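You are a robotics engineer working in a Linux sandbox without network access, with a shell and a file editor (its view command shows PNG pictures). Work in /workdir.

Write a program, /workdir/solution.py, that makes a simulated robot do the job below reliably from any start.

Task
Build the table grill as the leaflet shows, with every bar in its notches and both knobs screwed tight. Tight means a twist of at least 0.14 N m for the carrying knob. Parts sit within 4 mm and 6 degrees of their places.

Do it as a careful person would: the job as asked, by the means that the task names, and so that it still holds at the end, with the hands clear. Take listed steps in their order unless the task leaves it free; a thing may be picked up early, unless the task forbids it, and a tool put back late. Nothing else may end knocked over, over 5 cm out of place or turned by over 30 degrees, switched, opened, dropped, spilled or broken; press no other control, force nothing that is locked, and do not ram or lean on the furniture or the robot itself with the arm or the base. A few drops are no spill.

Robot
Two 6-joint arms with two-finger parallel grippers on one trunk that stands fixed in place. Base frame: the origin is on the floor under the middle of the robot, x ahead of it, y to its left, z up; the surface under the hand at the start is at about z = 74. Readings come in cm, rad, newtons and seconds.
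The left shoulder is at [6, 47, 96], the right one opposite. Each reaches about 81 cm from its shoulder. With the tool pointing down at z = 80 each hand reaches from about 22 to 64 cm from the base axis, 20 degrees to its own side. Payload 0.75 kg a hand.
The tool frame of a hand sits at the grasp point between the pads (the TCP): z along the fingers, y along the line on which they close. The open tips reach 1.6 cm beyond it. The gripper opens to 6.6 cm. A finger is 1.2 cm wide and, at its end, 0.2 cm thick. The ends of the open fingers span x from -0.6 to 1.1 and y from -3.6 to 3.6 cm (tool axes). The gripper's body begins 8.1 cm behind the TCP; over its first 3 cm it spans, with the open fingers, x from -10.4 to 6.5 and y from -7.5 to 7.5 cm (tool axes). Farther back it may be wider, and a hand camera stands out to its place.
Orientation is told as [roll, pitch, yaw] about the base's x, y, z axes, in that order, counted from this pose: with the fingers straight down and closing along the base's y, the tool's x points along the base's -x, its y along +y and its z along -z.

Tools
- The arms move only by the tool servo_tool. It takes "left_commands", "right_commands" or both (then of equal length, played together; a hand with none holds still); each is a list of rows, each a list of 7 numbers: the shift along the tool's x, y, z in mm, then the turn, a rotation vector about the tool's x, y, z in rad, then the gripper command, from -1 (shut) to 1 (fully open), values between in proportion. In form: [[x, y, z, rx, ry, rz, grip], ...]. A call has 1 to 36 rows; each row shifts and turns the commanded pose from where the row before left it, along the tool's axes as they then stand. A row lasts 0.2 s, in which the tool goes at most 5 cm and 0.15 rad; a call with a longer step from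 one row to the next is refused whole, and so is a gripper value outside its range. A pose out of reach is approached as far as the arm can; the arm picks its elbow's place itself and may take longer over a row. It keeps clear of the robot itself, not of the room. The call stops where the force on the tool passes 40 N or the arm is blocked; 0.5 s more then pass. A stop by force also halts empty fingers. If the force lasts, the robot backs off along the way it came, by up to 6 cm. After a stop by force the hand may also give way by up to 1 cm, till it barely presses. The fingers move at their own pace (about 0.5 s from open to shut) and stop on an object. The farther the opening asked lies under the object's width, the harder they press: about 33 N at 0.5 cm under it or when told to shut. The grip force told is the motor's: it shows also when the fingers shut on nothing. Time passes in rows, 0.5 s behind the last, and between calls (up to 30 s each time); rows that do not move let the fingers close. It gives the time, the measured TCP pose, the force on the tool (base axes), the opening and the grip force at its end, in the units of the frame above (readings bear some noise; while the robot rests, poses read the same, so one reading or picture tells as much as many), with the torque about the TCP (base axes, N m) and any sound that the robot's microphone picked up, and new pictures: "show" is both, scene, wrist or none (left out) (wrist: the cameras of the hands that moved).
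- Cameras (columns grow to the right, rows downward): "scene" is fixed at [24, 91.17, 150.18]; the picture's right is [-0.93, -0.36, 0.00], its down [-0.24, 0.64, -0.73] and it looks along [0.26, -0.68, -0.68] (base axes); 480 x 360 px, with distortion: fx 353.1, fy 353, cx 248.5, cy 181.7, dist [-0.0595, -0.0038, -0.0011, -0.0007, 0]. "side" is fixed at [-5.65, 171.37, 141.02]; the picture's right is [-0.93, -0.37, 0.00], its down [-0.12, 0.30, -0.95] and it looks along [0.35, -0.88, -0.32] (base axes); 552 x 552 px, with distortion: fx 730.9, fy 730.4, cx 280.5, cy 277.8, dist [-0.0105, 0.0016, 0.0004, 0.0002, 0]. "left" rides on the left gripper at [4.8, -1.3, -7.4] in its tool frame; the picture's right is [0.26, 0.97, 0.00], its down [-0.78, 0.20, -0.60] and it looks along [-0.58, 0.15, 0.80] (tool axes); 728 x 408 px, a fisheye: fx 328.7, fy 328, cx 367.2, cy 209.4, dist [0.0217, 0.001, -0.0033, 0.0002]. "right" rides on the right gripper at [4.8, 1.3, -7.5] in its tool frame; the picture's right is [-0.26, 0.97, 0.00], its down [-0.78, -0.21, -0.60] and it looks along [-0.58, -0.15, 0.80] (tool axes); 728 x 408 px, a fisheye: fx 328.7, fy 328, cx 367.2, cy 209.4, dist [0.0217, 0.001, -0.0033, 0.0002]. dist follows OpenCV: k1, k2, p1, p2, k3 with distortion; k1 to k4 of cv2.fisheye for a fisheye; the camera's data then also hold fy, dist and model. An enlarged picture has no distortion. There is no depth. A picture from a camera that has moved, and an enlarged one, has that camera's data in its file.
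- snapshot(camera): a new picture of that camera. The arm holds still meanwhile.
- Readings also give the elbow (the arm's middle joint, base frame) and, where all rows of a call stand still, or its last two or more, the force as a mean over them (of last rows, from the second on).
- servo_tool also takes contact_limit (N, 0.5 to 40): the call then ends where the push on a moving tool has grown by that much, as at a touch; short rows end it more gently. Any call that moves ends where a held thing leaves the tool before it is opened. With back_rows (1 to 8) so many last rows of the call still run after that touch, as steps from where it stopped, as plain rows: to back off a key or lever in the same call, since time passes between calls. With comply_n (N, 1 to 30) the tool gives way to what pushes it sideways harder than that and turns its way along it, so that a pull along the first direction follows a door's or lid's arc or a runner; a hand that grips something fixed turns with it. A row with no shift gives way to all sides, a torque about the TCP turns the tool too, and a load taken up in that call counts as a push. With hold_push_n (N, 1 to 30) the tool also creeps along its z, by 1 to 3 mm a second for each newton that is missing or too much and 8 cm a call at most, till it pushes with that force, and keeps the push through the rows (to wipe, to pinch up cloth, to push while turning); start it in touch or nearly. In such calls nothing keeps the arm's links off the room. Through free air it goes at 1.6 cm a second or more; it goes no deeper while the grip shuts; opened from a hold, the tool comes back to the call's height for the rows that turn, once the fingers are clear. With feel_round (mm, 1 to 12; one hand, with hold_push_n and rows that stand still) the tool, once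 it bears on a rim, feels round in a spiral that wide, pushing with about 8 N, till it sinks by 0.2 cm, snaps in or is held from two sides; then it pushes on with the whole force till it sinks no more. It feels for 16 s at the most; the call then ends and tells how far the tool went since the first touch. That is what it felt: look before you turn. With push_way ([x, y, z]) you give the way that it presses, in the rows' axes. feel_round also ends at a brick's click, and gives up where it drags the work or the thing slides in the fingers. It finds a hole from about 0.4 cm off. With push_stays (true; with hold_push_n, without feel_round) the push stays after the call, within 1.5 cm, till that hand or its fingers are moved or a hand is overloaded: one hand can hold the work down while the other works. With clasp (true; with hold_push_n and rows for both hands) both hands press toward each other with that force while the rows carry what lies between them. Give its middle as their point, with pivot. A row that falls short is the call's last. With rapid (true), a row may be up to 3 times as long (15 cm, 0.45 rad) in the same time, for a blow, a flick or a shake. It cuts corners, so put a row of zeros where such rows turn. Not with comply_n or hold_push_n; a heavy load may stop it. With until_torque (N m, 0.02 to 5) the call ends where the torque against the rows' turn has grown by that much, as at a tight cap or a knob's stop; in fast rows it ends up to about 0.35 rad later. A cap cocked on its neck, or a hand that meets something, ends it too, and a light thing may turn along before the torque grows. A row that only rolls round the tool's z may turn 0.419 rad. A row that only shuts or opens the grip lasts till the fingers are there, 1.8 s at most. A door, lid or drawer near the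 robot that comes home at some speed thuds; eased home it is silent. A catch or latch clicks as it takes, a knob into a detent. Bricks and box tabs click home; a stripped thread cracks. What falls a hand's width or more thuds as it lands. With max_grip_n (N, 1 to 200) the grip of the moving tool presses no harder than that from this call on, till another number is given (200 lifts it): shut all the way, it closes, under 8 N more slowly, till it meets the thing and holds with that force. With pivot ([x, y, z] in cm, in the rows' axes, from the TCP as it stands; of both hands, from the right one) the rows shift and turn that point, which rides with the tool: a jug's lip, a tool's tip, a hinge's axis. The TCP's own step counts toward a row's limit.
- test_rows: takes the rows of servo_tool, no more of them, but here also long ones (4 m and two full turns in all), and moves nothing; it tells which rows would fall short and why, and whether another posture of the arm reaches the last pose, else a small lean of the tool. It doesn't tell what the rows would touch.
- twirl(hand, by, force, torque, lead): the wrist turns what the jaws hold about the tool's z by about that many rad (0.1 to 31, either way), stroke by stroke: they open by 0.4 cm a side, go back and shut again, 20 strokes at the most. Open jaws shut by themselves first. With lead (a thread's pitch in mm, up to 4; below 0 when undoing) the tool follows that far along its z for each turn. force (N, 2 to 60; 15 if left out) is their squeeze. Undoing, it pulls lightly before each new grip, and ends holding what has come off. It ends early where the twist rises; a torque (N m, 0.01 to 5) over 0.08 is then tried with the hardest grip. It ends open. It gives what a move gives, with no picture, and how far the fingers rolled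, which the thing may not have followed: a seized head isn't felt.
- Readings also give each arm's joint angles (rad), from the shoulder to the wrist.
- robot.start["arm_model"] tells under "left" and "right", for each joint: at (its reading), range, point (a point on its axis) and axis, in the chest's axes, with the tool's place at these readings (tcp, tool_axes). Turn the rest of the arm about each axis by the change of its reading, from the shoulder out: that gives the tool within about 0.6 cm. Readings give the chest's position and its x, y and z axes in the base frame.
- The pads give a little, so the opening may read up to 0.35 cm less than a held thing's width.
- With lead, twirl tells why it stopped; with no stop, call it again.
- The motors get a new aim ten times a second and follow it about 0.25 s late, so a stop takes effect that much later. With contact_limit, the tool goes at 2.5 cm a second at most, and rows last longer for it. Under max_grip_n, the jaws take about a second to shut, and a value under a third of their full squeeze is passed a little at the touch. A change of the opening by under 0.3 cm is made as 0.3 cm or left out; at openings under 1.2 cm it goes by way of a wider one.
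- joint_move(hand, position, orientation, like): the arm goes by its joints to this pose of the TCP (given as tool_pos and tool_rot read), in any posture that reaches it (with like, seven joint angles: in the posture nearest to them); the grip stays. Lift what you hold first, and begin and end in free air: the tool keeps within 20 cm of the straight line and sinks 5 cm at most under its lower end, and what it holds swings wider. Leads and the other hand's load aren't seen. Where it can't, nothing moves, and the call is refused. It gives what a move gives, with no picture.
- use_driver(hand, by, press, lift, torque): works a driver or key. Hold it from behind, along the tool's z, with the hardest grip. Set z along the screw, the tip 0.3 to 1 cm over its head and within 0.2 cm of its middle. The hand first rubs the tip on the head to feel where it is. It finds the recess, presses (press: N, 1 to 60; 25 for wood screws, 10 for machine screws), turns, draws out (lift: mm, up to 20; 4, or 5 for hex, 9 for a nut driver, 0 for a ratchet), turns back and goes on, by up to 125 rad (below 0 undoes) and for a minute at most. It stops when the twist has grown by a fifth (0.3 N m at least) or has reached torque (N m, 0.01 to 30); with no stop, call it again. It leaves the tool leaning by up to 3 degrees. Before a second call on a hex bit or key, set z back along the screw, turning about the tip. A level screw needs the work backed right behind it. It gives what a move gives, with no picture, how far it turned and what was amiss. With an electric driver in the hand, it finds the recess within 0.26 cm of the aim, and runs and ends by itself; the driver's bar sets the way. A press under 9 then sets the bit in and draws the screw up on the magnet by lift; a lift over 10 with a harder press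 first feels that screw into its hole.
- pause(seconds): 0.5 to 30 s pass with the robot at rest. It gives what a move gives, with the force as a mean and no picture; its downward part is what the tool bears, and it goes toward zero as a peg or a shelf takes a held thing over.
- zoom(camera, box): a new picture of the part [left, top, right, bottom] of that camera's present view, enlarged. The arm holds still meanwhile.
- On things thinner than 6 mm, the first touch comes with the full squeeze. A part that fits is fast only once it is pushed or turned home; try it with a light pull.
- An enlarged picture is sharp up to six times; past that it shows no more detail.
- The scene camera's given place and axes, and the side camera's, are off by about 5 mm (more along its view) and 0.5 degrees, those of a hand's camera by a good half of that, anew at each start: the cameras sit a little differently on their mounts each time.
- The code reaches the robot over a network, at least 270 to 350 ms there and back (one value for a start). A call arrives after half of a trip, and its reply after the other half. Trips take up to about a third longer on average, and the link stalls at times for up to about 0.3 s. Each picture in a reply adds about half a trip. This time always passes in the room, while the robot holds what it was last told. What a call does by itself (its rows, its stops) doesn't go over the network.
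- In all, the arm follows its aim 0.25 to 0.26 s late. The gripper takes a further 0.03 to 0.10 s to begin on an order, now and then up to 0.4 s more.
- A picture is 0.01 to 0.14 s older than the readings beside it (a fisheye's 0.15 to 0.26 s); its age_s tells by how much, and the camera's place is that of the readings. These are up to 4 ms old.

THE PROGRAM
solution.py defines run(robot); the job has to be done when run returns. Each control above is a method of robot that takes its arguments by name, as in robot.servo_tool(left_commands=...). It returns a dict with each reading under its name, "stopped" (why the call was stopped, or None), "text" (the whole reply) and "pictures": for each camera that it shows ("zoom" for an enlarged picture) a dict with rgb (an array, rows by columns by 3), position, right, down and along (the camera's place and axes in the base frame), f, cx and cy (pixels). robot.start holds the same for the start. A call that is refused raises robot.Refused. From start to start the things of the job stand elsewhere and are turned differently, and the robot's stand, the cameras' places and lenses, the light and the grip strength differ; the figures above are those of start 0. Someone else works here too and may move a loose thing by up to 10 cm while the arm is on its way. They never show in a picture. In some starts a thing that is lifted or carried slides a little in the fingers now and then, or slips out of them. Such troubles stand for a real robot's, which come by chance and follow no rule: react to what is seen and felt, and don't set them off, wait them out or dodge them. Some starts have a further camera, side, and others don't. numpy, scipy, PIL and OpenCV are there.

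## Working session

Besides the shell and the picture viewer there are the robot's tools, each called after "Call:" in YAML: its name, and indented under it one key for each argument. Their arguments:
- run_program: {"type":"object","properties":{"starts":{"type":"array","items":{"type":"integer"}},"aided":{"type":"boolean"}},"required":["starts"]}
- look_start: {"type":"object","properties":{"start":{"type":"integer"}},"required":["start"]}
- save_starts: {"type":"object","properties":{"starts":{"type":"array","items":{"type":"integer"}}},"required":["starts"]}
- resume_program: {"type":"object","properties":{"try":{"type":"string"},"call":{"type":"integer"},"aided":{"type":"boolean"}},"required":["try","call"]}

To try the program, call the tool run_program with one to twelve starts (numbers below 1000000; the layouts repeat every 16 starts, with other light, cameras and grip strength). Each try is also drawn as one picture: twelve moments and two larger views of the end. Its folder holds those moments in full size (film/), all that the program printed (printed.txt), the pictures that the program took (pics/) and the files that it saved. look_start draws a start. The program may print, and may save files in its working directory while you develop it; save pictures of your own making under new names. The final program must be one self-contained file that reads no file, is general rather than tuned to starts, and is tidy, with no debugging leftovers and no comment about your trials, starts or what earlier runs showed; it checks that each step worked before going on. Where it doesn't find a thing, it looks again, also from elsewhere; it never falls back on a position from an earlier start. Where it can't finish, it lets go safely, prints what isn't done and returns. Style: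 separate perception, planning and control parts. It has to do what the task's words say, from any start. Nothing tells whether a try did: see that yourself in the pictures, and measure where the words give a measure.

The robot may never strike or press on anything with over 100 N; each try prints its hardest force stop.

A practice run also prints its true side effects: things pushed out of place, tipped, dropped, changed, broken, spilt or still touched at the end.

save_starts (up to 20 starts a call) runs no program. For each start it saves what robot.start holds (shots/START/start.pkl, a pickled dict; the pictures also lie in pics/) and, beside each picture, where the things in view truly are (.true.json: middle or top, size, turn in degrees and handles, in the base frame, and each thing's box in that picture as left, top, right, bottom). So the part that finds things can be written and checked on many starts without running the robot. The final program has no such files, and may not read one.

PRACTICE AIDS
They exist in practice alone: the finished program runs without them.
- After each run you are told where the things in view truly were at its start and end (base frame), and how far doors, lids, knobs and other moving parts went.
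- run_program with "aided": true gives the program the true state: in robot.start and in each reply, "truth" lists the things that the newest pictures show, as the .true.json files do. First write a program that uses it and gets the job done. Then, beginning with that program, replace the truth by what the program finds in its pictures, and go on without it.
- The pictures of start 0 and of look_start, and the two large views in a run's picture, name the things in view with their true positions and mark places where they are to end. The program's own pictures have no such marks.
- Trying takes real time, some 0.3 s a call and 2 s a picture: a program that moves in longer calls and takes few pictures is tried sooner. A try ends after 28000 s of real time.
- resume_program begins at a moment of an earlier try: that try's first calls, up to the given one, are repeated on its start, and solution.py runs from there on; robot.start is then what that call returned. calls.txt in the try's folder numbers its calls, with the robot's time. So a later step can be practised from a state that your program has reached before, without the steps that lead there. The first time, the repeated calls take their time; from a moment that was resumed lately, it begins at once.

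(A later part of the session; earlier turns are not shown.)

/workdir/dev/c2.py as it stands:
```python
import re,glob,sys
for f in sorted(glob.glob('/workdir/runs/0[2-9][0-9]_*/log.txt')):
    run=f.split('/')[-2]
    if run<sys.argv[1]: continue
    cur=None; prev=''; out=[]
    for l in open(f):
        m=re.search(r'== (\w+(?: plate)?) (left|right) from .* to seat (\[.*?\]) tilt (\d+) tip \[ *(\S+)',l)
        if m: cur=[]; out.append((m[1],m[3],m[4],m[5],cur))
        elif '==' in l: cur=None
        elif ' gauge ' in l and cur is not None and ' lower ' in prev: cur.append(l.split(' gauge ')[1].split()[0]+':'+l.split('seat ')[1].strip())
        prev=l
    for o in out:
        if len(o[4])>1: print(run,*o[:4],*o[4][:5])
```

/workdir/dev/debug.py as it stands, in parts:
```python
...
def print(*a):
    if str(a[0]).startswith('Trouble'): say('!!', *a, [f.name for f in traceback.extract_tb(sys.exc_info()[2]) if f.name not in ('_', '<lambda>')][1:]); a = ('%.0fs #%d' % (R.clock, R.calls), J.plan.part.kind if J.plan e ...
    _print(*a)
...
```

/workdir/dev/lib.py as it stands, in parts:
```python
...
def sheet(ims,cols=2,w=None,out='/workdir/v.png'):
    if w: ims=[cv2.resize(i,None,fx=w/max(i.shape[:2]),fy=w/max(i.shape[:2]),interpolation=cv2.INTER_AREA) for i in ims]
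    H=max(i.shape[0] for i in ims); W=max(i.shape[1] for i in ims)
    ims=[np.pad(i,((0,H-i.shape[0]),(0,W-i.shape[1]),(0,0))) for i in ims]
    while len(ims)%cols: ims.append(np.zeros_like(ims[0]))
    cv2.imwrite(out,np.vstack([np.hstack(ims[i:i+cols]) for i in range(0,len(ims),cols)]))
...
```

Call:
run_program:
  starts: [91,92,93,94,95,96,97,98]
  aided: true

```text
start 91: the program ran to its end; ended at 2107 s after 1078 calls; force stops 0; side effects: none; picture: runs/034_start91/film.png
truly, at the start (base frame, cm): grill firebox middle [52.7, -10.5, 78.1], turned -86.0 degrees; fire brick middle [37.4, 22.8, 75.3], turned -95.0 degrees; fire brick middle [38.5, 15.5, 75.3], turned -90.0 degrees; fire brick middle [40.2, 7.2, 75.3], turned -91.0 degrees; end frame middle [52.9, -31.7, 80.4], turned -15.0 degrees; notched bearer middle [50.7, -40.1, 76.2], turned -15.0 degrees; end frame middle [51.8, -35.9, 80.4], turned -15.0 degrees; notched bearer middle [49.7, -43.9, 76.2], turned -15.0 degrees; grill bar middle [71.4, 33.8, 75.0], turned -154.0 degrees; grill bar middle [55.9, 29.1, 75.0], turned -90.0 degrees; grill bar middle [42.0, 35.5, 75.0], turned 71.0 degrees; grill bar middle [61.2, 19.9, 75.0], turned -115.0 degrees; grill bar middle [55.9, 12.1, 75.0], turned -90.0 degrees; grill bar middle [61.2, 7.2, 75.0], turned -83.0 degrees; grease cup middle [32.8, -17.6, 75.6], turned -64.0 degrees; grease gutter middle [57.4, -57.9, 74.8], turned -1.0 degrees
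truly, at the end (base frame, cm): grill firebox middle [36.6, -5.6, 78.1], turned -94.0 degrees; fire brick middle [38.4, 1.6, 77.7], turned 86.0 degrees; fire brick middle [37.9, -5.6, 77.7], turned -94.0 degrees; fire brick middle [37.4, -12.8, 77.7], turned -94.0 degrees; end frame middle [38.7, 6.3, 81.8], turned -4.0 degrees; notched bearer middle [33.1, -5.3, 83.3], turned 86.0 degrees; end frame middle [37.0, -17.7, 81.8], turned -4.0 degrees; notched bearer middle [42.7, -6.0, 83.3], turned -94.0 degrees; grill bar middle [37.5, -11.1, 84.4], turned -94.0 degrees; grill bar middle [38.5, 3.3, 84.4], turned -94.0 degrees; grill bar middle [37.2, -14.7, 84.4], turned -94.0 degrees; grill bar middle [38.2, -0.3, 84.4], turned -94.0 degrees; grill bar middle [38.1, -3.9, 84.4], turned -94.0 degrees; grill bar middle [37.9, -7.5, 84.4], turned -94.0 degrees; grease cup middle [28.8, -5.0, 78.0], turned 68.0 degrees; grease gutter middle [29.4, -4.9, 82.0], turned 86.0 degrees
The grill is built.
2107s #1078 end
real 2737 s, 432 MB

start 92: the program ran to its end; ended at 2354 s after 1171 calls; force stops 0; side effects: none; picture: runs/034_start92/film.png
truly, at the start (base frame, cm): grill firebox middle [54.2, -1.3, 78.1], turned -94.0 degrees; fire brick middle [47.5, 49.0, 75.3], turned 144.0 degrees; fire brick middle [35.2, 27.3, 75.3], turned -108.0 degrees; fire brick middle [38.7, 18.9, 75.3], turned -91.0 degrees; end frame middle [50.0, -18.5, 80.4], turned 0.0 degrees; notched bearer middle [50.0, -27.1, 76.2], turned 0.0 degrees; end frame middle [50.0, -22.8, 80.4], turned 0.0 degrees; notched bearer middle [50.0, -31.1, 76.2], turned 0.0 degrees; grill bar middle [70.2, 44.8, 75.0], turned -54.0 degrees; grill bar middle [54.5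, 37.2, 75.0], turned -96.0 degrees; grill bar middle [54.2, 32.3, 75.0], turned -84.0 degrees; grill bar middle [52.9, 27.4, 75.0], turned -91.0 degrees; grill bar middle [53.5, 23.3, 75.0], turned -86.0 degrees; grill bar middle [56.2, 17.7, 75.0], turned -84.0 degrees; grease cup middle [31.7, 2.3, 75.6], turned 92.0 degrees; grease gutter middle [46.9, -48.9, 74.8], turned -39.0 degrees
truly, at the end (base frame, cm): grill firebox middle [36.2, -1.7, 78.1], turned -86.0 degrees; fire brick middle [37.0, 5.6, 77.7], turned -86.0 degrees; fire brick middle [37.5, -1.6, 77.7], turned 94.0 degrees; fire brick middle [37.9, -8.7, 77.7], turned -86.0 degrees; end frame middle [36.7, 10.4, 81.8], turned 4.0 degrees; notched bearer middle [42.3, -1.3, 83.3], turned 94.0 degrees; end frame middle [38.2, -13.6, 81.8], turned 3.0 degrees; notched bearer middle [32.7, -1.9, 83.3], turned 94.0 degrees; grill bar middle [37.9, -7.0, 84.3], turned -86.0 degrees; grill bar middle [37.1, 3.8, 84.3], turned 94.0 degrees; grill bar middle [38.0, -10.6, 84.3], turned 94.0 degrees; grill bar middle [36.9, 7.4, 84.3], turned -86.0 degrees; grill bar middle [37.5, 0.2, 84.3], turned -86.0 degrees; grill bar middle [37.6, -3.4, 84.3], turned -86.0 degrees; grease cup middle [28.4, -2.1, 78.0], turned 27.0 degrees; grease gutter middle [29.0, -2.1, 82.0], turned 94.0 degrees
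1044s #486 bar Trouble: the fingers missed the bar.
The grill is built.
2353s #1171 end
real 2979 s, 471 MB

start 93: the program ran to its end; ended at 2763 s after 1306 calls; force stops 0; side effects: none; picture: runs/034_start93/film.png
truly, at the start (base frame, cm): grill firebox middle [54.2, -6.2, 78.1], turned -85.0 degrees; fire brick middle [67.6, 43.0, 75.3], turned -116.0 degrees; fire brick middle [39.6, 25.3, 75.3], turned -65.0 degrees; fire brick middle [39.6, 13.8, 75.3], turned -103.0 degrees; end frame middle [51.9, -25.5, 80.4], turned 25.0 degrees; notched bearer middle [55.6, -33.3, 76.2], turned 25.0 degrees; end frame middle [53.8, -29.4, 80.4], turned 25.0 degrees; notched bearer middle [57.3, -36.9, 76.2], turned 25.0 degrees; grill bar middle [47.8, 37.2, 75.0], turned 105.0 degrees; grill bar middle [67.0, 33.4, 75.0], turned -106.0 degrees; grill bar middle [55.5, 27.6, 75.0], turned -90.0 degrees; grill bar middle [57.5, 22.5, 75.0], turned -84.0 degrees; grill bar middle [55.7, 18.1, 75.0], turned -89.0 degrees; grill bar middle [57.7, 11.4, 75.0], turned -91.0 degrees; grease cup middle [35.0, 3.6, 75.6], turned 42.0 degrees; grease gutter middle [59.3, -48.5, 74.8], turned -178.0 degrees
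truly, at the end (base frame, cm): grill firebox middle [35.7, -6.0, 78.1], turned -92.0 degrees; fire brick middle [37.0, -6.0, 77.7], turned -92.0 degrees; fire brick middle [37.3, 1.1, 77.7], turned 88.0 degrees; fire brick middle [36.6, -13.1, 77.7], turned 88.0 degrees; end frame middle [36.5, -18.1, 81.8], turned -3.0 degrees; notched bearer middle [41.8, -6.2, 83.3], turned 88.0 degrees; end frame middle [37.5, 6.0, 81.8], turned -2.0 degrees; notched bearer middle [32.2, -5.8, 83.3], turned 88.0 degrees; grill bar middle [37.5, 3.0, 84.3], turned -92.0 degrees; grill bar middle [36.7, -11.4, 84.4], turned 88.0 degrees; grill bar middle [36.6, -15.0, 84.4], turned -92.0 degrees; grill bar middle [37.3, -0.6, 84.3], turned -92.0 degrees; grill bar middle [37.0, -4.2, 84.4], turned -92.0 degrees; grill bar middle [36.9, -7.8, 84.4], turned -92.0 degrees; grease cup middle [27.9, -5.7, 78.0], turned 109.0 degrees; grease gutter middle [28.5, -5.7, 82.0], turned -92.0 degrees
424s #164 brick Trouble: the arm was stopped: stopped in row 7 (right hand): the held thing left the tool; the commanded pose is now the measured one.
961s #413 frame Trouble: the arm was stopped: stopped in row 6 (right hand): the held thing left the tool; the commanded pose is now the measured one.
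1818s #812 bar Trouble: the arm was stopped: stopped in row 4 (left hand): the held thing left the tool; the commanded pose is now the measured one.
The grill is built.
2762s #1306 end
real 3499 s, 483 MB

start 94: the program ran to its end; ended at 2442 s after 1168 calls; force stops 0; side effects: none; picture: runs/034_start94/film.png
truly, at the start (base frame, cm): grill firebox middle [55.5, 3.1, 78.1], turned -90.0 degrees; fire brick middle [38.6, 53.9, 75.3], turned 95.0 degrees; fire brick middle [38.1, 35.5, 75.3], turned 5.0 degrees; fire brick middle [34.4, 22.2, 75.3], turned -85.0 degrees; end frame middle [47.7, -13.5, 80.4], turned 4.0 degrees; notched bearer middle [48.3, -22.1, 76.2], turned 4.0 degrees; end frame middle [48.0, -17.8, 80.4], turned 4.0 degrees; notched bearer middle [48.5, -26.1, 76.2], turned 4.0 degrees; grill bar middle [54.3, 51.5, 75.0], turned 136.0 degrees; grill bar middle [58.3, 41.1, 75.0], turned 92.0 degrees; grill bar middle [56.0, 36.6, 75.0], turned -90.0 degrees; grill bar middle [56.8, 32.4, 75.0], turned -93.0 degrees; grill bar middle [54.9, 27.9, 75.0], turned -89.0 degrees; grill bar middle [52.3, 21.8, 75.0], turned -84.0 degrees; grease cup middle [32.8, -15.3, 75.6], turned -159.0 degrees; grease gutter middle [63.2, -43.2, 74.8], turned -74.0 degrees
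truly, at the end (base frame, cm): grill firebox middle [36.5, 2.9, 78.1], turned -75.0 degrees; fire brick middle [37.7, 3.3, 77.7], turned -75.0 degrees; fire brick middle [39.7, -3.8, 77.7], turned 105.0 degrees; fire brick middle [35.8, 10.1, 77.7], turned -75.0 degrees; end frame middle [34.5, 14.8, 81.8], turned 15.0 degrees; notched bearer middle [42.3, 4.5, 83.3], turned 105.0 degrees; end frame middle [40.8, -8.4, 81.8], turned 15.0 degrees; notched bearer middle [33.0, 1.9, 83.3], turned -75.0 degrees; grill bar middle [37.2, 5.0, 84.3], turned -75.0 degrees; grill bar middle [38.2, 1.5, 84.3], turned 105.0 degrees; grill bar middle [36.1, 8.4, 84.3], turned -75.0 degrees; grill bar middle [35.2, 11.9, 84.3], turned -75.0 degrees; grill bar middle [40.0, -5.5, 84.3], turned -75.0 degrees; grill bar middle [39.1, -2.0, 84.3], turned -75.0 degrees; grease cup middle [28.9, 0.9, 78.0], turned -4.0 degrees; grease gutter middle [29.5, 1.1, 82.0], turned 105.0 degrees
332s #125 brick Trouble: the fingers missed the brick.
1502s #697 bar Trouble: the arm was stopped: stopped in row 9 (left hand): the held thing left the tool; the commanded pose is now the measured one.
The grill is built.
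2442s #1168 end
real 3011 s, 481 MB

start 95: the program ran to its end; ended at 2191 s after 1094 calls; force stops 0; side effects: none; picture: runs/034_start95/film.png
truly, at the start (base frame, cm): grill firebox middle [44.6, 1.4, 78.1], turned 2.0 degrees; fire brick middle [27.4, 45.5, 75.3], turned 175.0 degrees; fire brick middle [51.1, 54.4, 75.3], turned 89.0 degrees; fire brick middle [29.0, 18.3, 75.3], turned -79.0 degrees; end frame middle [43.0, -22.0, 80.4], turned 11.0 degrees; notched bearer middle [44.7, -30.4, 76.2], turned 11.0 degrees; end frame middle [43.9, -26.2, 80.4], turned 11.0 degrees; notched bearer middle [45.5, -34.3, 76.2], turned 11.0 degrees; grill bar middle [31.3, 30.7, 75.0], turned -137.0 degrees; grill bar middle [51.4, 44.4, 75.0], turned -62.0 degrees; grill bar middle [46.3, 35.1, 75.0], turned -81.0 degrees; grill bar middle [52.4, 27.2, 75.0], turned -88.0 degrees; grill bar middle [48.4, 22.6, 75.0], turned -90.0 degrees; grill bar middle [59.5, 15.5, 75.0], turned -89.0 degrees; grease cup middle [27.9, 2.3, 75.6], turned -61.0 degrees; grease gutter middle [58.9, -45.7, 74.8], turned 170.0 degrees
truly, at the end (base frame, cm): grill firebox middle [34.5, -9.0, 78.1], turned 3.0 degrees; fire brick middle [41.6, -7.3, 77.7], turned -177.0 degrees; fire brick middle [34.5, -7.8, 77.7], turned 3.0 degrees; fire brick middle [27.3, -8.1, 77.7], turned 3.0 degrees; end frame middle [46.4, -7.1, 81.8], turned -87.0 degrees; notched bearer middle [34.7, -12.5, 83.3], turned 3.0 degrees; end frame middle [22.4, -8.5, 81.8], turned 93.0 degrees; notched bearer middle [34.2, -3.0, 83.3], turned -177.0 degrees; grill bar middle [39.8, -7.5, 84.3], turned 3.0 degrees; grill bar middle [25.5, -8.5, 84.3], turned -177.0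 degrees; grill bar middle [36.2, -7.7, 84.3], turned 3.0 degrees; grill bar middle [29.0, -8.1, 84.4], turned -177.0 degrees; grill bar middle [32.6, -8.0, 84.4], turned -177.0 degrees; grill bar middle [43.4, -7.3, 84.3], turned -177.0 degrees; grease cup middle [35.0, -16.8, 78.0], turned -162.0 degrees; grease gutter middle [35.0, -16.2, 82.0], turned -177.0 degrees
404s #165 brick Trouble: the fingers missed the brick.
The grill is built.
2191s #1094 end
real 2862 s, 466 MB

start 96: the program ran to its end; ended at 2099 s after 1053 calls; force stops 0; side effects: none; picture: runs/034_start96/film.png
truly, at the start (base frame, cm): grill firebox middle [53.2, 4.9, 78.1], turned -91.0 degrees; fire brick middle [60.3, 56.4, 75.3], turned 64.0 degrees; fire brick middle [34.2, 30.7, 75.3], turned -71.0 degrees; fire brick middle [40.4, 22.0, 75.3], turned -91.0 degrees; end frame middle [54.5, -12.5, 80.4], turned -6.0 degrees; notched bearer middle [53.6, -21.0, 76.2], turned -6.0 degrees; end frame middle [54.0, -16.7, 80.4], turned -6.0 degrees; notched bearer middle [53.2, -25.0, 76.2], turned -6.0 degrees; grill bar middle [41.7, 43.7, 75.0], turned 69.0 degrees; grill bar middle [70.9, 48.5, 75.0], turned 93.0 degrees; grill bar middle [58.5, 38.0, 75.0], turned -93.0 degrees; grill bar middle [60.4, 33.0, 75.0], turned -99.0 degrees; grill bar middle [61.7, 26.9, 75.0], turned -90.0 degrees; grill bar middle [39.7, 54.4, 75.0], turned 82.0 degrees; grease cup middle [37.7, 1.6, 75.6], turned 165.0 degrees; grease gutter middle [55.5, -43.3, 74.8], turned -158.0 degrees
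truly, at the end (base frame, cm): grill firebox middle [37.4, 1.8, 78.1], turned -75.0 degrees; fire brick middle [40.4, -4.8, 77.7], turned 105.0 degrees; fire brick middle [38.6, 2.1, 77.7], turned 104.0 degrees; fire brick middle [36.9, 9.1, 77.7], turned 105.0 degrees; end frame middle [41.6, -9.5, 81.8], turned 14.0 degrees; notched bearer middle [43.2, 3.3, 83.3], turned 105.0 degrees; end frame middle [35.5, 13.8, 81.8], turned 14.0 degrees; notched bearer middle [33.9, 0.9, 83.3], turned -76.0 degrees; grill bar middle [38.1, 3.9, 84.3], turned -76.0 degrees; grill bar middle [40.0, -3.1, 84.3], turned 104.0 degrees; grill bar middle [37.3, 7.4, 84.3], turned -76.0 degrees; grill bar middle [36.3, 10.8, 84.3], turned -76.0 degrees; grill bar middle [40.8, -6.6, 84.3], turned -76.0 degrees; grill bar middle [39.1, 0.4, 84.3], turned -76.0 degrees; grease cup middle [29.8, -0.2, 78.0], turned -52.0 degrees; grease gutter middle [30.4, 0.0, 82.0], turned -75.0 degrees
The grill is built.
2099s #1053 end
real 2781 s, 468 MB

start 97: the program ran to its end; ended at 1922 s after 999 calls; force stops 0; side effects: none; picture: runs/034_start97/film.png
truly, at the start (base frame, cm): grill firebox middle [44.6, -5.7, 78.1], turned -92.0 degrees; fire brick middle [26.4, 32.4, 75.3], turned 172.0 degrees; fire brick middle [28.2, 20.4, 75.3], turned -88.0 degrees; fire brick middle [26.5, -0.9, 75.3], turned -57.0 degrees; end frame middle [41.0, -23.2, 80.4], turned 2.0 degrees; notched bearer middle [41.3, -31.8, 76.2], turned 2.0 degrees; end frame middle [41.2, -27.5, 80.4], turned 2.0 degrees; notched bearer middle [41.5, -35.8, 76.2], turned 2.0 degrees; grill bar middle [48.6, 41.3, 75.0], turned -141.0 degrees; grill bar middle [44.1, 31.3,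 75.0], turned -93.0 degrees; grill bar middle [41.9, 26.8, 75.0], turned 91.0 degrees; grill bar middle [45.5, 22.9, 75.0], turned -90.0 degrees; grill bar middle [47.0, 18.5, 75.0], turned -98.0 degrees; grill bar middle [41.1, 13.4, 75.0], turned -84.0 degrees; grease cup middle [22.1, -26.9, 75.6], turned 152.0 degrees; grease gutter middle [49.7, -45.9, 74.8], turned -176.0 degrees
truly, at the end (base frame, cm): grill firebox middle [33.7, -6.6, 78.1], turned -179.0 degrees; fire brick middle [26.6, -7.9, 77.7], turned 1.0 degrees; fire brick middle [33.8, -7.8, 77.7], turned 1.0 degrees; fire brick middle [40.9, -7.6, 77.7], turned 1.0 degrees; end frame middle [21.7, -8.0, 81.8], turned 91.0 degrees; notched bearer middle [33.8, -12.6, 83.3], turned 1.0 degrees; end frame middle [45.8, -7.6, 81.8], turned -89.0 degrees; notched bearer middle [33.7, -3.0, 83.3], turned -179.0 degrees; grill bar middle [42.8, -7.7, 84.3], turned -179.0 degrees; grill bar middle [35.6, -7.8, 84.4], turned 1.0 degrees; grill bar middle [39.2, -7.9, 84.4], turned -179.0 degrees; grill bar middle [28.4, -8.0, 84.4], turned -179.0 degrees; grill bar middle [24.8, -8.1, 84.4], turned -179.0 degrees; grill bar middle [32.0, -7.9, 84.4], turned -179.0 degrees; grease cup middle [33.6, 1.4, 78.0], turned 88.0 degrees; grease gutter middle [33.6, 0.7, 82.0], turned 1.0 degrees
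The grill is built.
1922s #999 end
real 2516 s, 466 MB

start 98: the program ran to its end; ended at 2339 s after 1175 calls; force stops 0; side effects: none; picture: runs/034_start98/film.png
truly, at the start (base frame, cm): grill firebox middle [49.3, -6.4, 78.1], turned -93.0 degrees; fire brick middle [35.2, 30.8, 75.3], turned -88.0 degrees; fire brick middle [35.4, 23.4, 75.3], turned -92.0 degrees; fire brick middle [31.6, 11.8, 75.3], turned -98.0 degrees; end frame middle [46.0, -23.6, 80.4], turned -1.0 degrees; notched bearer middle [45.9, -32.2, 76.2], turned -1.0 degrees; end frame middle [46.0, -27.9, 80.4], turned -1.0 degrees; notched bearer middle [45.9, -36.2, 76.2], turned -1.0 degrees; grill bar middle [43.7, 43.5, 75.0], turned 56.0 degrees; grill bar middle [51.0, 30.1, 75.0], turned -91.0 degrees; grill bar middle [61.2, 41.8, 75.0], turned -10.0 degrees; grill bar middle [53.8, 23.8, 75.0], turned -96.0 degrees; grill bar middle [52.8, 18.4, 75.0], turned -81.0 degrees; grill bar middle [54.7, 11.9, 75.0], turned -103.0 degrees; grease cup middle [25.9, -1.9, 75.6], turned -75.0 degrees; grease gutter middle [37.6, -52.0, 74.8], turned -143.0 degrees
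truly, at the end (base frame, cm): grill firebox middle [34.3, -6.4, 78.1], turned 180.0 degrees; fire brick middle [41.6, -7.7, 77.7], turned 0.0 degrees; fire brick middle [34.3, -7.6, 77.7], turned 0.0 degrees; fire brick middle [27.1, -7.6, 77.7], turned 180.0 degrees; end frame middle [46.4, -7.7, 81.8], turned 90.0 degrees; notched bearer middle [34.3, -12.5, 83.3], turned 0.0 degrees; end frame middle [22.2, -7.7, 81.8], turned 89.0 degrees; notched bearer middle [34.3, -2.9, 83.3], turned 180.0 degrees; grill bar middle [36.1, -7.9, 84.4], turned 180.0 degrees; grill bar middle [25.3, -7.8, 84.4], turned 180.0 degrees; grill bar middle [32.5, -7.8, 84.4], turned 180.0 degrees; grill bar middle [28.9, -7.8, 84.4], turned 180.0 degrees; grill bar middle [43.3, -7.8, 84.3], turned 180.0 degrees; grill bar middle [39.7, -7.9, 84.4], turned 180.0 degrees; grease cup middle [34.4, 1.3, 78.0], turned 31.0 degrees; grease gutter middle [34.2, 0.8, 82.0], turned 0.0 degrees
637s #276 cup Trouble: the arm was stopped: stopped in row 6 (left hand): the held thing left the tool; the commanded pose is now the measured one.
The grill is built.
2339s #1175 end
real 2893 s, 499 MB
```

```bash
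cd /workdir/dev; export OMP_NUM_THREADS=1; for s in 91 92 93 94 95 96 97 98; do echo "-- $s"; f=../runs/034_start$s/log.txt; grep -E "inspect (knob|back)" $f | tail -3 | cut -c1-100; grep -B1 -E "== knob .* to seat|inspect anchors" $f | grep roll | cut -c1-90; done; python3 c2.py 034 | cut -c1-200 | head -50; ls ../runs/034_start91 ../runs/034_start91/film | head -70 | tr '\n' ' '
```

```text
-- 91
2091s #1075   inspect back plate 0.52/951 [-0.4 0.1 -0.6 | -0.1 0.2 0.5]
2091s #1075   inspect knob 0.68/467 [0.6 -0.1 0.1 | 0.0 0.2 0.1]
2091s #1075   inspect knob 0.65/476 [-1.0 -0.1 -0.3 | 0.5 0.5 45.0]
1778s #885   roll to -2.66 lag 0.023 torque 0.30 gap 2.86 tcp moved [0.1 0.1 0. ] None 26.
2049s #1058   roll to -2.48 lag 0.023 torque 0.31 gap 2.84 tcp moved [-0.1  0.1  0. ] None
-- 92
2337s #1168   inspect back plate 0.54/950 [0.5 2.8 -0.1 | -2.4 0.2 0.3]
2337s #1168   inspect knob 0.59/388 [0.1 0.2 0.4 | 0.6 -0.0 0.0]
2337s #1168   inspect knob 0.64/384 [-0.2 -0.6 0.0 | 0.6 0.8 0.5]
2004s #983   roll to -2.73 lag 0.013 torque 0.31 gap 2.83 tcp moved [0.  0.1 0.1] None 33.
2292s #1151   roll to -2.63 lag 0.027 torque 0.42 gap 2.83 tcp moved [0.  0.1 0. ] None 33
-- 93
2745s #1303   inspect back plate 0.57/877 [-0.4 -0.1 -0.3 | 0.2 0.1 -179.9]
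2745s #1303   inspect knob 0.65/427 [-1.1 0.5 -0.3 | 0.4 -0.2 0.2]
2745s #1303   inspect knob 0.73/398 [-0.2 0.6 -0.1 | 0.5 -0.1 44.8]
2401s #1111   roll to -2.47 lag 0.015 torque 0.27 gap 2.85 tcp moved [ 0.1  0.  -0. ] None
2700s #1286   roll to -2.54 lag 0.036 torque 0.31 gap 2.85 tcp moved [-0.1  0.1  0. ] None
-- 94
2425s #1165   inspect back plate 0.55/965 [-0.4 0.2 -0.3 | -0.1 0.2 -179.8]
2425s #1165   inspect knob 0.68/413 [-0.1 0.1 0.2 | 0.1 -0.4 0.4]
2425s #1165   inspect knob 0.62/412 [0.5 0.0 -0.8 | -0.9 -0.1 -0.6]
2102s #980   roll to -2.67 lag 0.026 torque 0.31 gap 2.85 tcp moved [ 0.1 -0.  -0. ] None 
2382s #1148   roll to -2.65 lag 0.036 torque 0.38 gap 2.85 tcp moved [ 0. -0. -0.] None 33
-- 95
2174s #1091   inspect back plate 0.58/958 [0.2 -1.6 -0.3 | -0.3 -5.2 179.8]
2174s #1091   inspect knob 0.69/512 [0.9 0.5 0.1 | -0.3 -0.0 -22.6]
2174s #1091   inspect knob 0.74/525 [-0.4 0.3 0.2 | -0.3 0.2 -0.1]
1875s #919   roll to -2.46 lag 0.022 torque 0.24 gap 2.86 tcp moved [-0.3 -0.1 -0. ] None 
2128s #1074   roll to -2.68 lag 0.023 torque 0.29 gap 2.84 tcp moved [ 0. -0.  0.] None 20
-- 96
2082s #1050   inspect back plate 0.61/994 [-0.1 2.8 -0.8 | 0.5 -4.7 -179.9]
2082s #1050   inspect knob 0.64/354 [-0.5 -0.2 -0.0 | 0.5 1.8 -113.2]
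2082s #1050   inspect knob 0.63/398 [0.0 -0.5 -0.8 | 0.1 -0.3 -0.4]
1748s #858   roll to -2.65 lag 0.026 torque 0.30 gap 2.82 tcp moved [ 0. -0. -0.] None 33.
2040s #1033   roll to -2.60 lag 0.027 torque 0.39 gap 2.84 tcp moved [ 0.1 -0.   0. ] None
-- 97
1905s #996   inspect back plate 0.69/766 [0.2 0.0 -0.1 | 0.0 0.9 -179.9]
1905s #996   inspect knob 0.69/554 [0.2 -1.0 0.0 | -0.3 0.2 22.4]
1905s #996   inspect knob 0.74/562 [0.3 -0.5 0.0 | 0.2 -0.3 0.2]
1620s #830   roll to -2.81 lag 0.016 torque 0.29 gap 2.83 tcp moved [-0.1  0.  -0. ] None 
1860s #978   roll to -2.78 lag 0.022 torque 0.37 gap 2.83 tcp moved [-0.1  0.   0. ] None 
-- 98
2322s #1172   inspect back plate 0.61/901 [-0.5 -1.1 -0.4 | 0.0 1.0 179.7]
2322s #1172   inspect knob 0.67/508 [0.6 -0.5 -0.1 | -1.0 0.3 -112.4]
2322s #1172   inspect knob 0.70/605 [0.3 -0.5 0.4 | -0.1 -0.2 -0.2]
1994s #985   roll to -2.74 lag 0.025 torque 0.28 gap 2.81 tcp moved [-0.1 -0.1 -0. ] None 
2277s #1155   roll to -2.69 lag 0.033 torque 0.29 gap 2.81 tcp moved [-0. -0. -0.] None 32
034_start92 frame [12.05  0.  ] 10 -2.1 96:[-0.3 1.3 19.8 | -0.9 -1.0 0.1] 100:[-0.0 0.3 -0.1 | 0.0 -0.0 0.4]
034_start92 bearer [0.  4.8] 10 0. 109:[1.9 -1.6 5.1 | -0.8 -2.3 -0.5] 113:[-0.4 -0.5 -0.1 | 0.2 -0.1 -0.2]
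034_start92 back plate [0.   8.14] 20 0. 216:[-1.3 2.8 0.0 | 0.1 -0.2 -0.2] 220:[-0.4 2.0 21.8 | -0.4 -0.3 -0.0] 224:[-0.3 0.8 -0.3 | 0.1 -0.1 -0.1]
034_start93 knob [12.05  0.  ] 0 -0.4 298:[-0.3 1.5 10.2 | 0.4 0.6 -0.1] 302:[-1.0 1.0 6.5 | -0.2 -0.4 -0.2]
034_start94 bearer [0.  4.8] 20 -3.6 114:[1.4 -1.7 5.1 | -0.2 -2.3 -0.3] 118:[0.8 -0.3 -0.1 | -0.2 0.1 0.1]
034_start95 brick [0. 0.] 20 0. 75:[-1.8 -0.9 2.4 | 0.2 1.0 -0.1] 81:[-0.6 -0.3 1.0 | 0.4 1.2 -0.6]
034_start96 back plate [0.   8.14] 40 0. 187:[-0.2 -1.7 15.3 | 1.4 -1.1 0.2] 191:[-0.3 0.4 -0.1 | -0.3 -0.1 0.1]
034_start97 bar [-5.4  0. ] 20 2. 150:[-0.2 -0.5 3.0 | -0.6 -3.5 -0.3] 154:[0.1 -0.4 0.3 | 0.0 -0.3 -0.1]
034_start97 bar [-9.  0.] 30 2. 163:[-0.8 -0.3 1.3 | 0.0 -1.9 -0.2] 167:[0.6 -0.2 -0.2 | 0.1 0.0 0.2]
034_start97 back plate [0.   8.14] 0 0. 176:[-0.3 4.1 21.7 | 0.7 -0.3 -0.3] 180:[-3.4 3.5 11.5 | 0.0 -4.0 -0.8] 184:[-0.6 -0.1 0.1 | -0.0 -0.2 -0.1]
034_start98 brick [-7.2  0. ] 20 1.5 33:[-0.5 -0.8 2.2 | -0.0 -2.8 0.1] 37:[-0.1 -0.6 -0.3 | -0.2 0.1 -0.2]
034_start98 brick [7.2 0. ] 10 0. 46:[-0.6 -1.3 2.5 | 0.0 0.3 -0.0] 50:[0.4 -0.1 -0.6 | 0.3 0.2 -0.2]
034_start98 cup [ 0.  -9.1] 10 0. 90:[0.5 0.7 7.5 | 1.6 -1.3 0.1] 94:[0.4 0.6 0.6 | 0.7 -0.3 -0.3]
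034_start98 bar [-9.  0.] 30 -2. 195:[1.1 0.5 1.2 | -0.0 1.4 -0.6] 199:[0.8 1.2 1.7 | -0.2 -0.1 0.5]
../runs/034_start91: calls.txt debug.pkl film film.png log.txt pics printed.txt solution.py state113.pkl state140.pkl state171.pkl state207.pkl state238.pkl state271.pkl state303.pkl state336.pkl state371.pkl state405.pkl state443.pkl state482.pkl state50.pkl state513.pkl state546.pkl state585.pkl state621.pkl state653.pkl state685.pkl state72.pkl state720.pkl state754.pkl state887.pkl state90.pkl state917.pkl  ../runs/034_start91/film: 00_0s.png 01_57s.png 02_94s.png 03_199s.png 04_316s.png 05_530s.png 06_737s.png 07_1009s.png 08_1245s.png 09_1531s.png 10_1789s.png 11_2107s.png 
```

```bash
cd /workdir/dev; cat > ends.py <<'E'
import sys,glob,cv2,numpy as np,os
from lib import sheet
ims=[]
for d in sorted(glob.glob(f'/workdir/runs/{sys.argv[1]}_start*')):
    F=sorted(glob.glob(d+'/pics/*.png'),key=lambda f:int(os.path.basename(f).split('_')[0]))
    for f in (F[-4],F[-1]):
        im=cv2.imread(f)[50:370,170:560].copy(); cv2.putText(im,os.path.basename(d),(4,16),0,.55,(0,255,255),1); ims.append(im)
sheet(ims,4)
E
python3 ends.py 034
```

```text
(no output)
```

View /workdir/v.png

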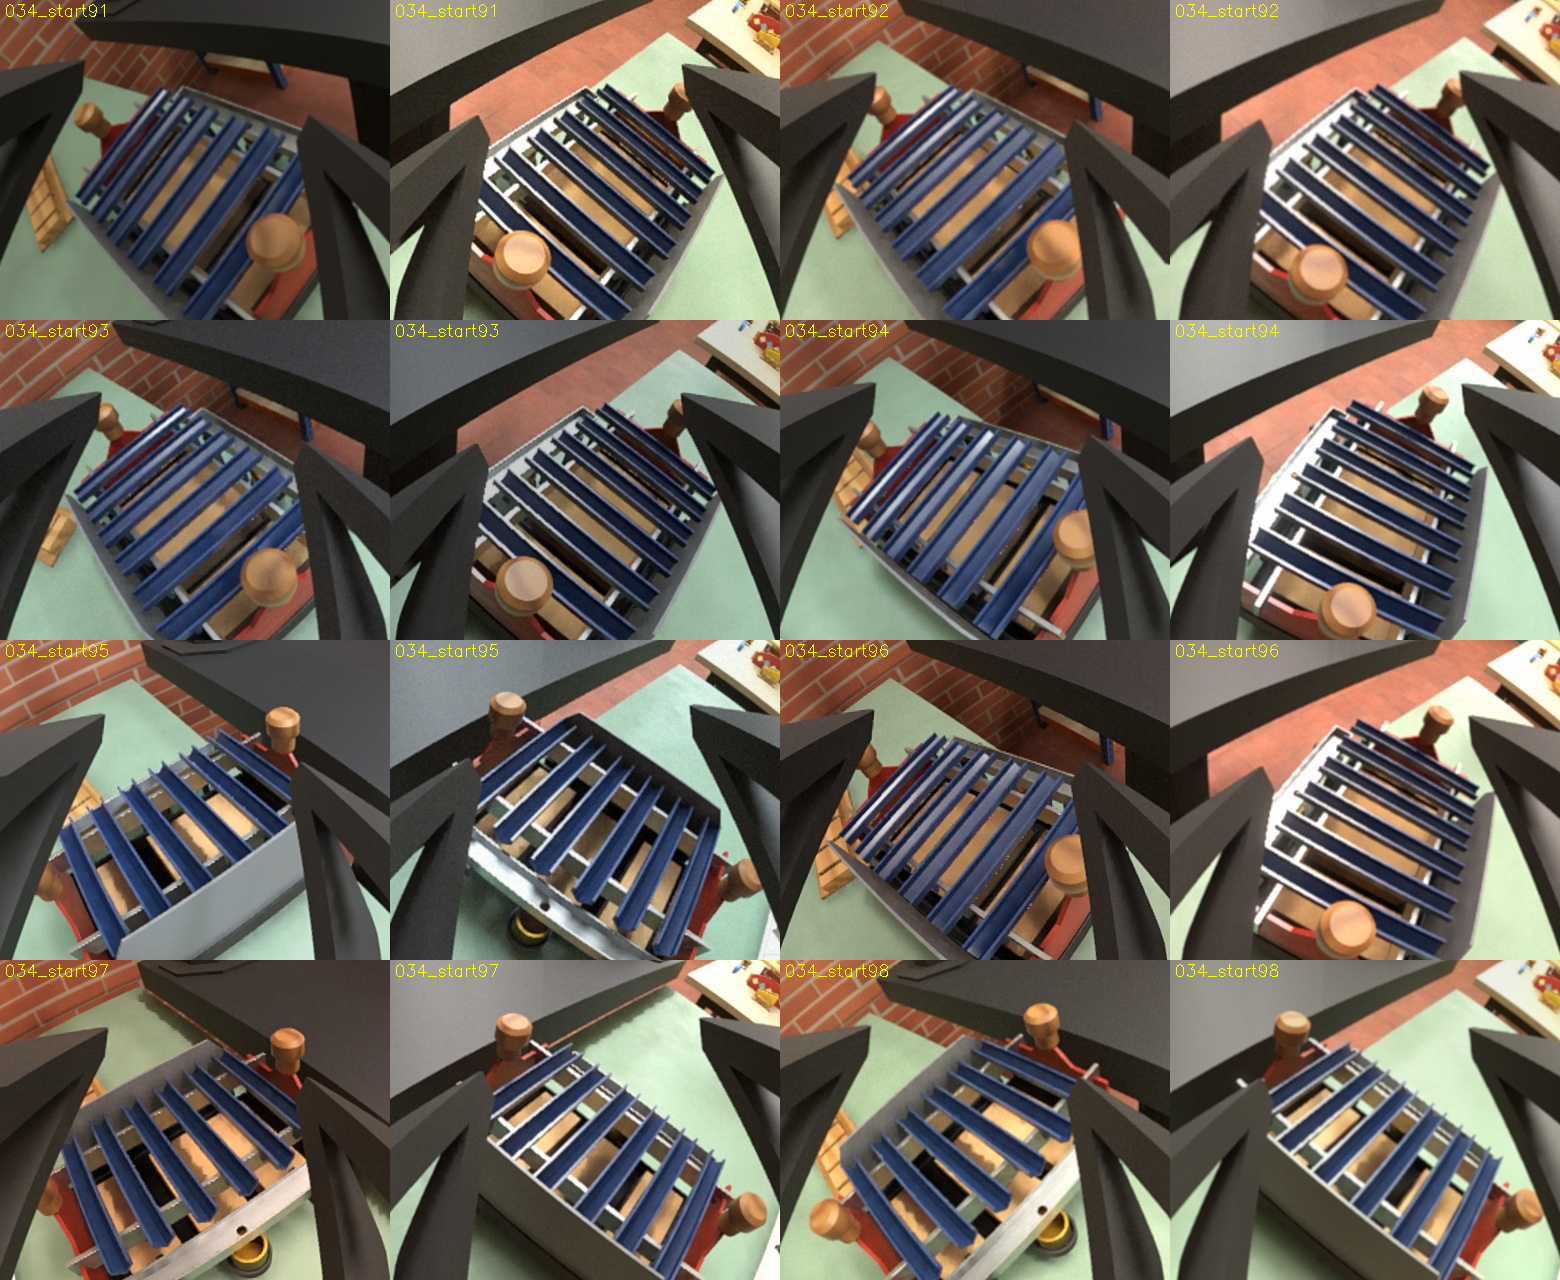

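```bash
cd /workdir/dev; awk '/== screw/{n++} n==1' ../runs/034_start95/log.txt | grep -E "roll|regrip" | cut -c1-105 | awk '{ if ($3=="roll") printf "%s(%s) ", $9,$5; else printf "\n%s\n", $0 }'; echo; python3 - <<'E'
import re,glob,numpy as np
for f in sorted(glob.glob('/workdir/runs/03[24]_*/log.txt')):
    L=open(f).read().split('== screw')[1:]
    out=[]
    for blk in L:
        R=[(float(a),float(t),float(g)) for a,t,g in re.findall(r'roll to (\S+) lag \S+ torque (\S+) .* (\S+)\n',blk)]
        free=[t for a,t,g in R if a>2.8][:3]; tw=[t for a,t,g in R if a<2.8]
        out.append('free %s max %.2f last %s grip %.0f'%(free,max(tw),tw[-2:],R[-1][2]))
    print(f.split('/')[3],*out,sep=' | ')
E
```

```text
1658s #783   regrip 212 0.46/286 [0.3 -0.4 0.2 | -0.0 -0.0 -0.1] at [120.8   0.4 126.2] tool off [ 0.1 -0
0.06(2.85) 
1678s #795   regrip 215 0.48/281 [0.3 -0.1 -1.4 | -0.3 -0.2 -0.0] at [121.    0.3 124.8] tool off [-0.8 -
0.04(2.85) 
1715s #815   regrip 218 0.43/285 [-0.5 -0.6 -0.7 | -0.1 -0.1 0.0] at [120.5  -0.3 124.1] tool off [-0.  -
0.02(2.85) 
1732s #825   regrip 221 0.48/279 [0.4 0.2 -1.1 | -0.5 0.1 0.0] at [120.9  -0.1 123. ] tool off [-0.6 -0.5
0.05(2.85) 
1764s #843   regrip 224 0.48/279 [-0.2 -0.5 -0.8 | -0.3 0.0 -0.0] at [120.7  -0.6 122.3] tool off [-0.4 -
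0.05(-2.82) 0.01(-2.80) 0.07(-2.77) 0.05(2.85) 
1785s #857   regrip 227 0.42/283 [0.2 -0.4 -1.0 | -0.2 0.1 0.0] at [120.9  -1.  121.3] tool off [-1.2 -0.
0.02(-2.82) 0.04(-2.80) 0.01(-2.78) 0.05(2.85) 
1814s #875   regrip 230 0.46/279 [-0.1 -0.0 -0.7 | -0.1 -0.0 0.0] at [120.8  -1.  120.6] tool off [-0.4 -
0.06(-2.82) 0.03(-2.80) 0.04(-2.78) 0.05(2.85) 
1835s #889   regrip 233 0.46/281 [-0.2 0.1 -0.6 | -0.1 0.0 0.0] at [120.6  -0.9 120. ] tool off [ 0.4  0.
0.17(-2.82) 0.19(-2.81) 0.18(-2.80) 0.16(-2.78) 0.20(-2.77) 0.17(-2.76) 0.17(-2.74) 0.17(-2.73) 0.15(-2.72) 0.13(-2.70) 0.14(-2.69) 0.16(-2.67) 0.17(-2.66) 0.13(-2.65) 0.17(-2.63) 0.19(-2.62) 0.20(-2.61) 0.18(-2.59) 0.18(-2.58) 0.19(-2.57) 0.20(-2.56) 0.22(-2.55) 0.23(-2.53) 0.21(-2.52) 0.23(-2.51) 0.24(-2.50) 0.21(-2.49) 0.20(-2.47) 0.24(-2.46) 
032_start80 | free [0.03, 0.05, 0.03] max 0.33 last [0.29, 0.33] grip 25 | free [0.07, 0.06, 0.0] max 0.27 last [0.24, 0.22] grip 25
032_start84
032_start85 | free [0.03, -0.01, 0.07] max 0.36 last [0.34, 0.36] grip 33 | free [0.06, 0.06, 0.04] max 0.30 last [0.3, 0.3] grip 33
032_start86 | free [0.06, 0.03, 0.03] max 0.33 last [0.33, 0.28] grip 33 | free [0.04, 0.04, 0.03] max 0.35 last [0.35, 0.35] grip 33
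032_start87 | free [-0.02, 0.05, 0.02] max 0.31 last [0.26, 0.23] grip 33 | free [0.06, 0.03, 0.0] max 0.29 last [0.29, 0.29] grip 33
032_start88 | free [0.06, 0.02, -0.0] max 0.28 last [0.28, 0.28] grip 27 | free [0.07, 0.03, 0.05] max 0.29 last [0.29, 0.29] grip 27
032_start89 | free [0.06, 0.04, 0.06] max 0.30 last [0.29, 0.3] grip 23 | free [0.05, 0.05, 0.01] max 0.30 last [0.3, 0.29] grip 23
032_start90 | free [0.05, 0.05, 0.05] max 0.45 last [0.31, 0.45] grip 28 | free [0.04, 0.02, 0.06] max 0.30 last [0.3, 0.28] grip 28
034_start91 | free [0.01, 0.07, 0.06] max 0.32 last [0.32, 0.3] grip 26 | free [0.06, 0.05, 0.04] max 0.31 last [0.26, 0.31] grip 26
034_start92 | free [0.06, 0.03, 0.03] max 0.31 last [0.28, 0.31] grip 33 | free [0.09, 0.02, 0.04] max 0.42 last [0.34, 0.42] grip 33
034_start93 | free [0.02, 0.05, 0.03] max 0.28 last [0.24, 0.27] grip 21 | free [0.02, 0.1, 0.09] max 0.31 last [0.3, 0.31] grip 21
034_start94 | free [0.02, 0.03, 0.04] max 0.32 last [0.32, 0.31] grip 33 | free [0.06, 0.03, 0.09] max 0.39 last [0.39, 0.38] grip 33
034_start95 | free [0.06, 0.04, 0.02] max 0.24 last [0.2, 0.24] grip 21 | free [0.0, 0.02, 0.08] max 0.29 last [0.28, 0.29] grip 21
034_start96 | free [0.07, 0.04, 0.06] max 0.30 last [0.29, 0.3] grip 33 | free [0.05, 0.05, 0.03] max 0.39 last [0.33, 0.39] grip 33
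034_start97 | free [0.07, 0.04, 0.07] max 0.30 last [0.3, 0.29] grip 33 | free [0.04, 0.08, 0.03] max 0.37 last [0.31, 0.37] grip 33
034_start98 | free [0.03, 0.06, 0.07] max 0.29 last [0.29, 0.28] grip 33 | free [0.03, 0.05, 0.03] max 0.29 last [0.28, 0.29] grip 32
```

```bash
cd /workdir/dev; python3 - <<'E'
import re,glob,numpy as np
rows=[]
for f in sorted(glob.glob('/workdir/runs/0[23]*/log.txt')):
    L=open(f).read().split('== screw')[1:]
    for k,blk in enumerate(L):
        blk=blk.split('== ')[0]
        S=[]
        for st in blk.split('regrip')[1:]:
            R=[(float(a),float(t),float(g)) for a,t,g in re.findall(r'roll to (\S+) lag \S+ torque (\S+) .* (\S+)\n',st)]
            tw=[t for a,t,g in R if a<2.8]
            if len(tw)>8: S.append((tw,R[0][2]))
        rows.append((f.split('/')[3],k,S))
print(len(rows),'knobs')
for r,k,S in rows:
    for tw,g in S:
        if len(tw)>20: print(r,k,'grip %.0f'%g,len(tw),' '.join('%.2f'%np.mean(tw[i:i+4]) for i in range(0,len(tw),4)))
E
```

```text
85 knobs
021_start32 0 grip 21 23 0.20 0.22 0.24 0.26 0.26 0.28
021_start32 1 grip 22 29 0.21 0.22 0.26 0.25 0.24 0.24 0.26 0.28
021_start33 0 grip 20 29 0.18 0.18 0.24 0.25 0.24 0.24 0.23 0.28
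021_start33 1 grip 19 29 0.13 0.20 0.24 0.25 0.27 0.24 0.26 0.25
021_start34 1 grip 33 26 0.24 0.25 0.26 0.24 0.25 0.24 0.31
021_start37 0 grip 24 29 0.18 0.19 0.21 0.23 0.25 0.24 0.26 0.25
021_start37 1 grip 23 29 0.19 0.20 0.21 0.24 0.23 0.24 0.26 0.26
021_start38 1 grip 33 29 0.21 0.22 0.26 0.24 0.26 0.25 0.24 0.24
022_start55 1 grip 33 21 0.21 0.25 0.27 0.27 0.27 0.31
024_start51 0 grip 33 29 0.18 0.20 0.20 0.24 0.26 0.28 0.26 0.36
024_start56 0 grip 22 22 0.21 0.23 0.25 0.25 0.27 0.32
024_start56 1 grip 22 23 0.21 0.23 0.24 0.25 0.26 0.28
024_start58 1 grip 33 25 0.20 0.22 0.26 0.26 0.27 0.27 0.32
024_start64 0 grip 30 29 0.19 0.23 0.24 0.24 0.25 0.26 0.26 0.24
024_start64 1 grip 31 28 0.18 0.21 0.23 0.23 0.24 0.25 0.29
024_start65 0 grip 30 29 0.20 0.23 0.24 0.21 0.23 0.25 0.27 0.28
024_start65 1 grip 30 21 0.22 0.26 0.26 0.28 0.32 0.48
025_start69 1 grip 34 22 0.20 0.24 0.23 0.26 0.26 0.30
025_start75 1 grip 22 29 0.22 0.26 0.27 0.26 0.24 0.23 0.24 0.29
026_start79 1 grip 25 26 0.23 0.26 0.27 0.23 0.21 0.27 0.28
026_start81 0 grip 21 29 0.23 0.25 0.24 0.25 0.23 0.22 0.18 0.24
032_start80 0 grip 25 25 0.19 0.22 0.25 0.25 0.26 0.28 0.33
032_start80 1 grip 25 29 0.22 0.22 0.18 0.16 0.22 0.25 0.26 0.22
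032_start85 0 grip 33 24 0.20 0.23 0.25 0.25 0.26 0.31
032_start86 1 grip 33 21 0.20 0.26 0.27 0.26 0.27 0.35
032_start87 0 grip 33 29 0.20 0.22 0.26 0.23 0.24 0.26 0.27 0.23
032_start88 0 grip 27 24 0.22 0.23 0.20 0.20 0.26 0.25
032_start89 1 grip 23 29 0.22 0.26 0.24 0.25 0.26 0.23 0.20 0.22
034_start91 1 grip 27 29 0.22 0.25 0.25 0.27 0.20 0.25 0.25 0.31
034_start93 0 grip 21 29 0.15 0.19 0.19 0.20 0.23 0.27 0.25 0.27
034_start93 1 grip 21 24 0.21 0.23 0.24 0.25 0.26 0.27
034_start95 0 grip 21 29 0.18 0.18 0.15 0.17 0.19 0.21 0.22 0.24
```

```bash
cd /workdir/dev; python3 - <<'E'
import re,glob,numpy as np,collections
C=collections.Counter(); N=collections.Counter(); runs=0
for f in sorted(glob.glob('/workdir/runs/0[23]*/log.txt')):
    if f.split('/')[3][:3] in ('023','027','028','029','030','031','033'): continue
    L=open(f).read().split('\n'); runs+=1; kind=None
    for i,l in enumerate(L):
        m=re.search(r'== (.*) (left|right) from',l)
        if m: kind=m.group(1); N[kind]+=1; head=l
        if 'closed' in l: c=int(re.search(r'#(\d+)',l).group(1)); t=int(l.split('s')[0])
        if 'REPLY' in l and 'left the tool' in l:
            nxt=[x for x in L[i:] if re.search(r'== (.*) (left|right) from',x)][:1]
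            print(f.split('/')[3],kind,'calls after close',int(re.search(r'#(\d+)',l).group(1))-c,'dt',int(l.split('s')[0])-t,re.search(r'row \d+',l).group(0),re.search(r'from \[.*?\]',head).group(0),'->',re.search(r'== .*?\]',nxt[0]).group(0) if nxt else None); C[kind]+=1
print(runs,C,N)
E
```

```text
021_start33 cup calls after close 3 dt 10 row 7 from [ 21.91 -27.08] -> == cup right from [ 23.17 -22.06]
021_start33 cup calls after close 1 dt 2 row 6 from [ 23.17 -22.06] -> == cup right from [ 22.97 -22.12]
021_start34 brick calls after close 2 dt 5 row 7 from [35.09 30.62] -> == brick left from [32.31 29.68]
021_start34 bar calls after close 1 dt 1 row 6 from [54.53 11.77] -> == bar left from [54.49 11.9 ]
022_start51 bar calls after close 2 dt 5 row 6 from [55.65 -7.76] -> == bar left from [48.48 32.37]
022_start56 bar calls after close 3 dt 9 row 6 from [65.41 37.19] -> == bar left from [49.91 12.26]
022_start56 bar calls after close 1 dt 3 row 7 from [50.58 16.66] -> == bar left from [51.43 29.24]
022_start61 bearer calls after close 1 dt 2 row 8 from [ 56.96 -36.77] -> == bearer right from [ 56.71 -36.98]
024_start58 bearer calls after close 1 dt 3 row 6 from [ 39.05 -34.34] -> == bearer right from [ 38.86 -34.47]
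024_start58 bar calls after close 2 dt 4 row 1 from [57.69 30.17] -> == bar left from [56.89 29.56]
024_start58 bar calls after close 1 dt 3 row 7 from [41.49 42.99] -> == bar left from [41.46 42.54]
024_start62 bearer calls after close 2 dt 5 row 4 from [ 48.86 -25.56] -> None
025_start71 bar calls after close 1 dt 2 row 7 from [45.37 38.91] -> == bar left from [45.54 38.7 ]
026_start76 brick calls after close 3 dt 10 row 11 from [35.84 27.02] -> == brick left from [38.39 22.04]
026_start79 knob calls after close 9 dt 22 row 1 from [27.67 -7.38] -> == cup right from [27.65  2.36]
026_start80 cup calls after close 1 dt 2 row 6 from [46.05 31.98] -> == cup left from [46.06 31.93]
026_start82 bar calls after close 3 dt 9 row 5 from [54.64 11.69] -> == bar left from [50.94 29.87]
032_start84 brick calls after close 3 dt 15 row 25 from [ 35.86 -49.9 ] -> == brick right from [ 34.28 -29.65]
032_start84 gutter calls after close 3 dt 13 row 8 from [ 56.14 -48.86] -> == gutter right from [ 57.27 -51.96]
032_start85 bar calls after close 3 dt 10 row 5 from [58.02 23.56] -> == bar left from [37.47 33.7 ]
032_start85 bar calls after close 1 dt 3 row 6 from [57.39 19.6 ] -> == bar left from [57.25 19.22]
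034_start93 brick calls after close 2 dt 6 row 7 from [36.87  1.28] -> == brick right from [36.61 -1.04]
034_start93 frame calls after close 2 dt 6 row 6 from [ 51.42 -25.38] -> == frame right from [ 49.13 -20.99]
034_start93 bar calls after close 3 dt 8 row 4 from [57.02 22.57] -> == bar left from [56.58 20.76]
034_start94 bar calls after close 2 dt 5 row 9 from [56.65 33.17] -> == bar left from [46.38 21.46]
034_start98 cup calls after close 1 dt 1 row 6 from [34.15 39.89] -> == cup left from [33.92 39.64]
57 Counter({'bar': 12, 'cup': 4, 'brick': 4, 'bearer': 3, 'knob': 1, 'gutter': 1, 'frame': 1}) Counter({'bar': 323, 'brick': 204, 'knob': 152, 'frame': 115, 'bearer': 105, 'cup': 95, 'gutter': 56, 'back plate': 44})
```

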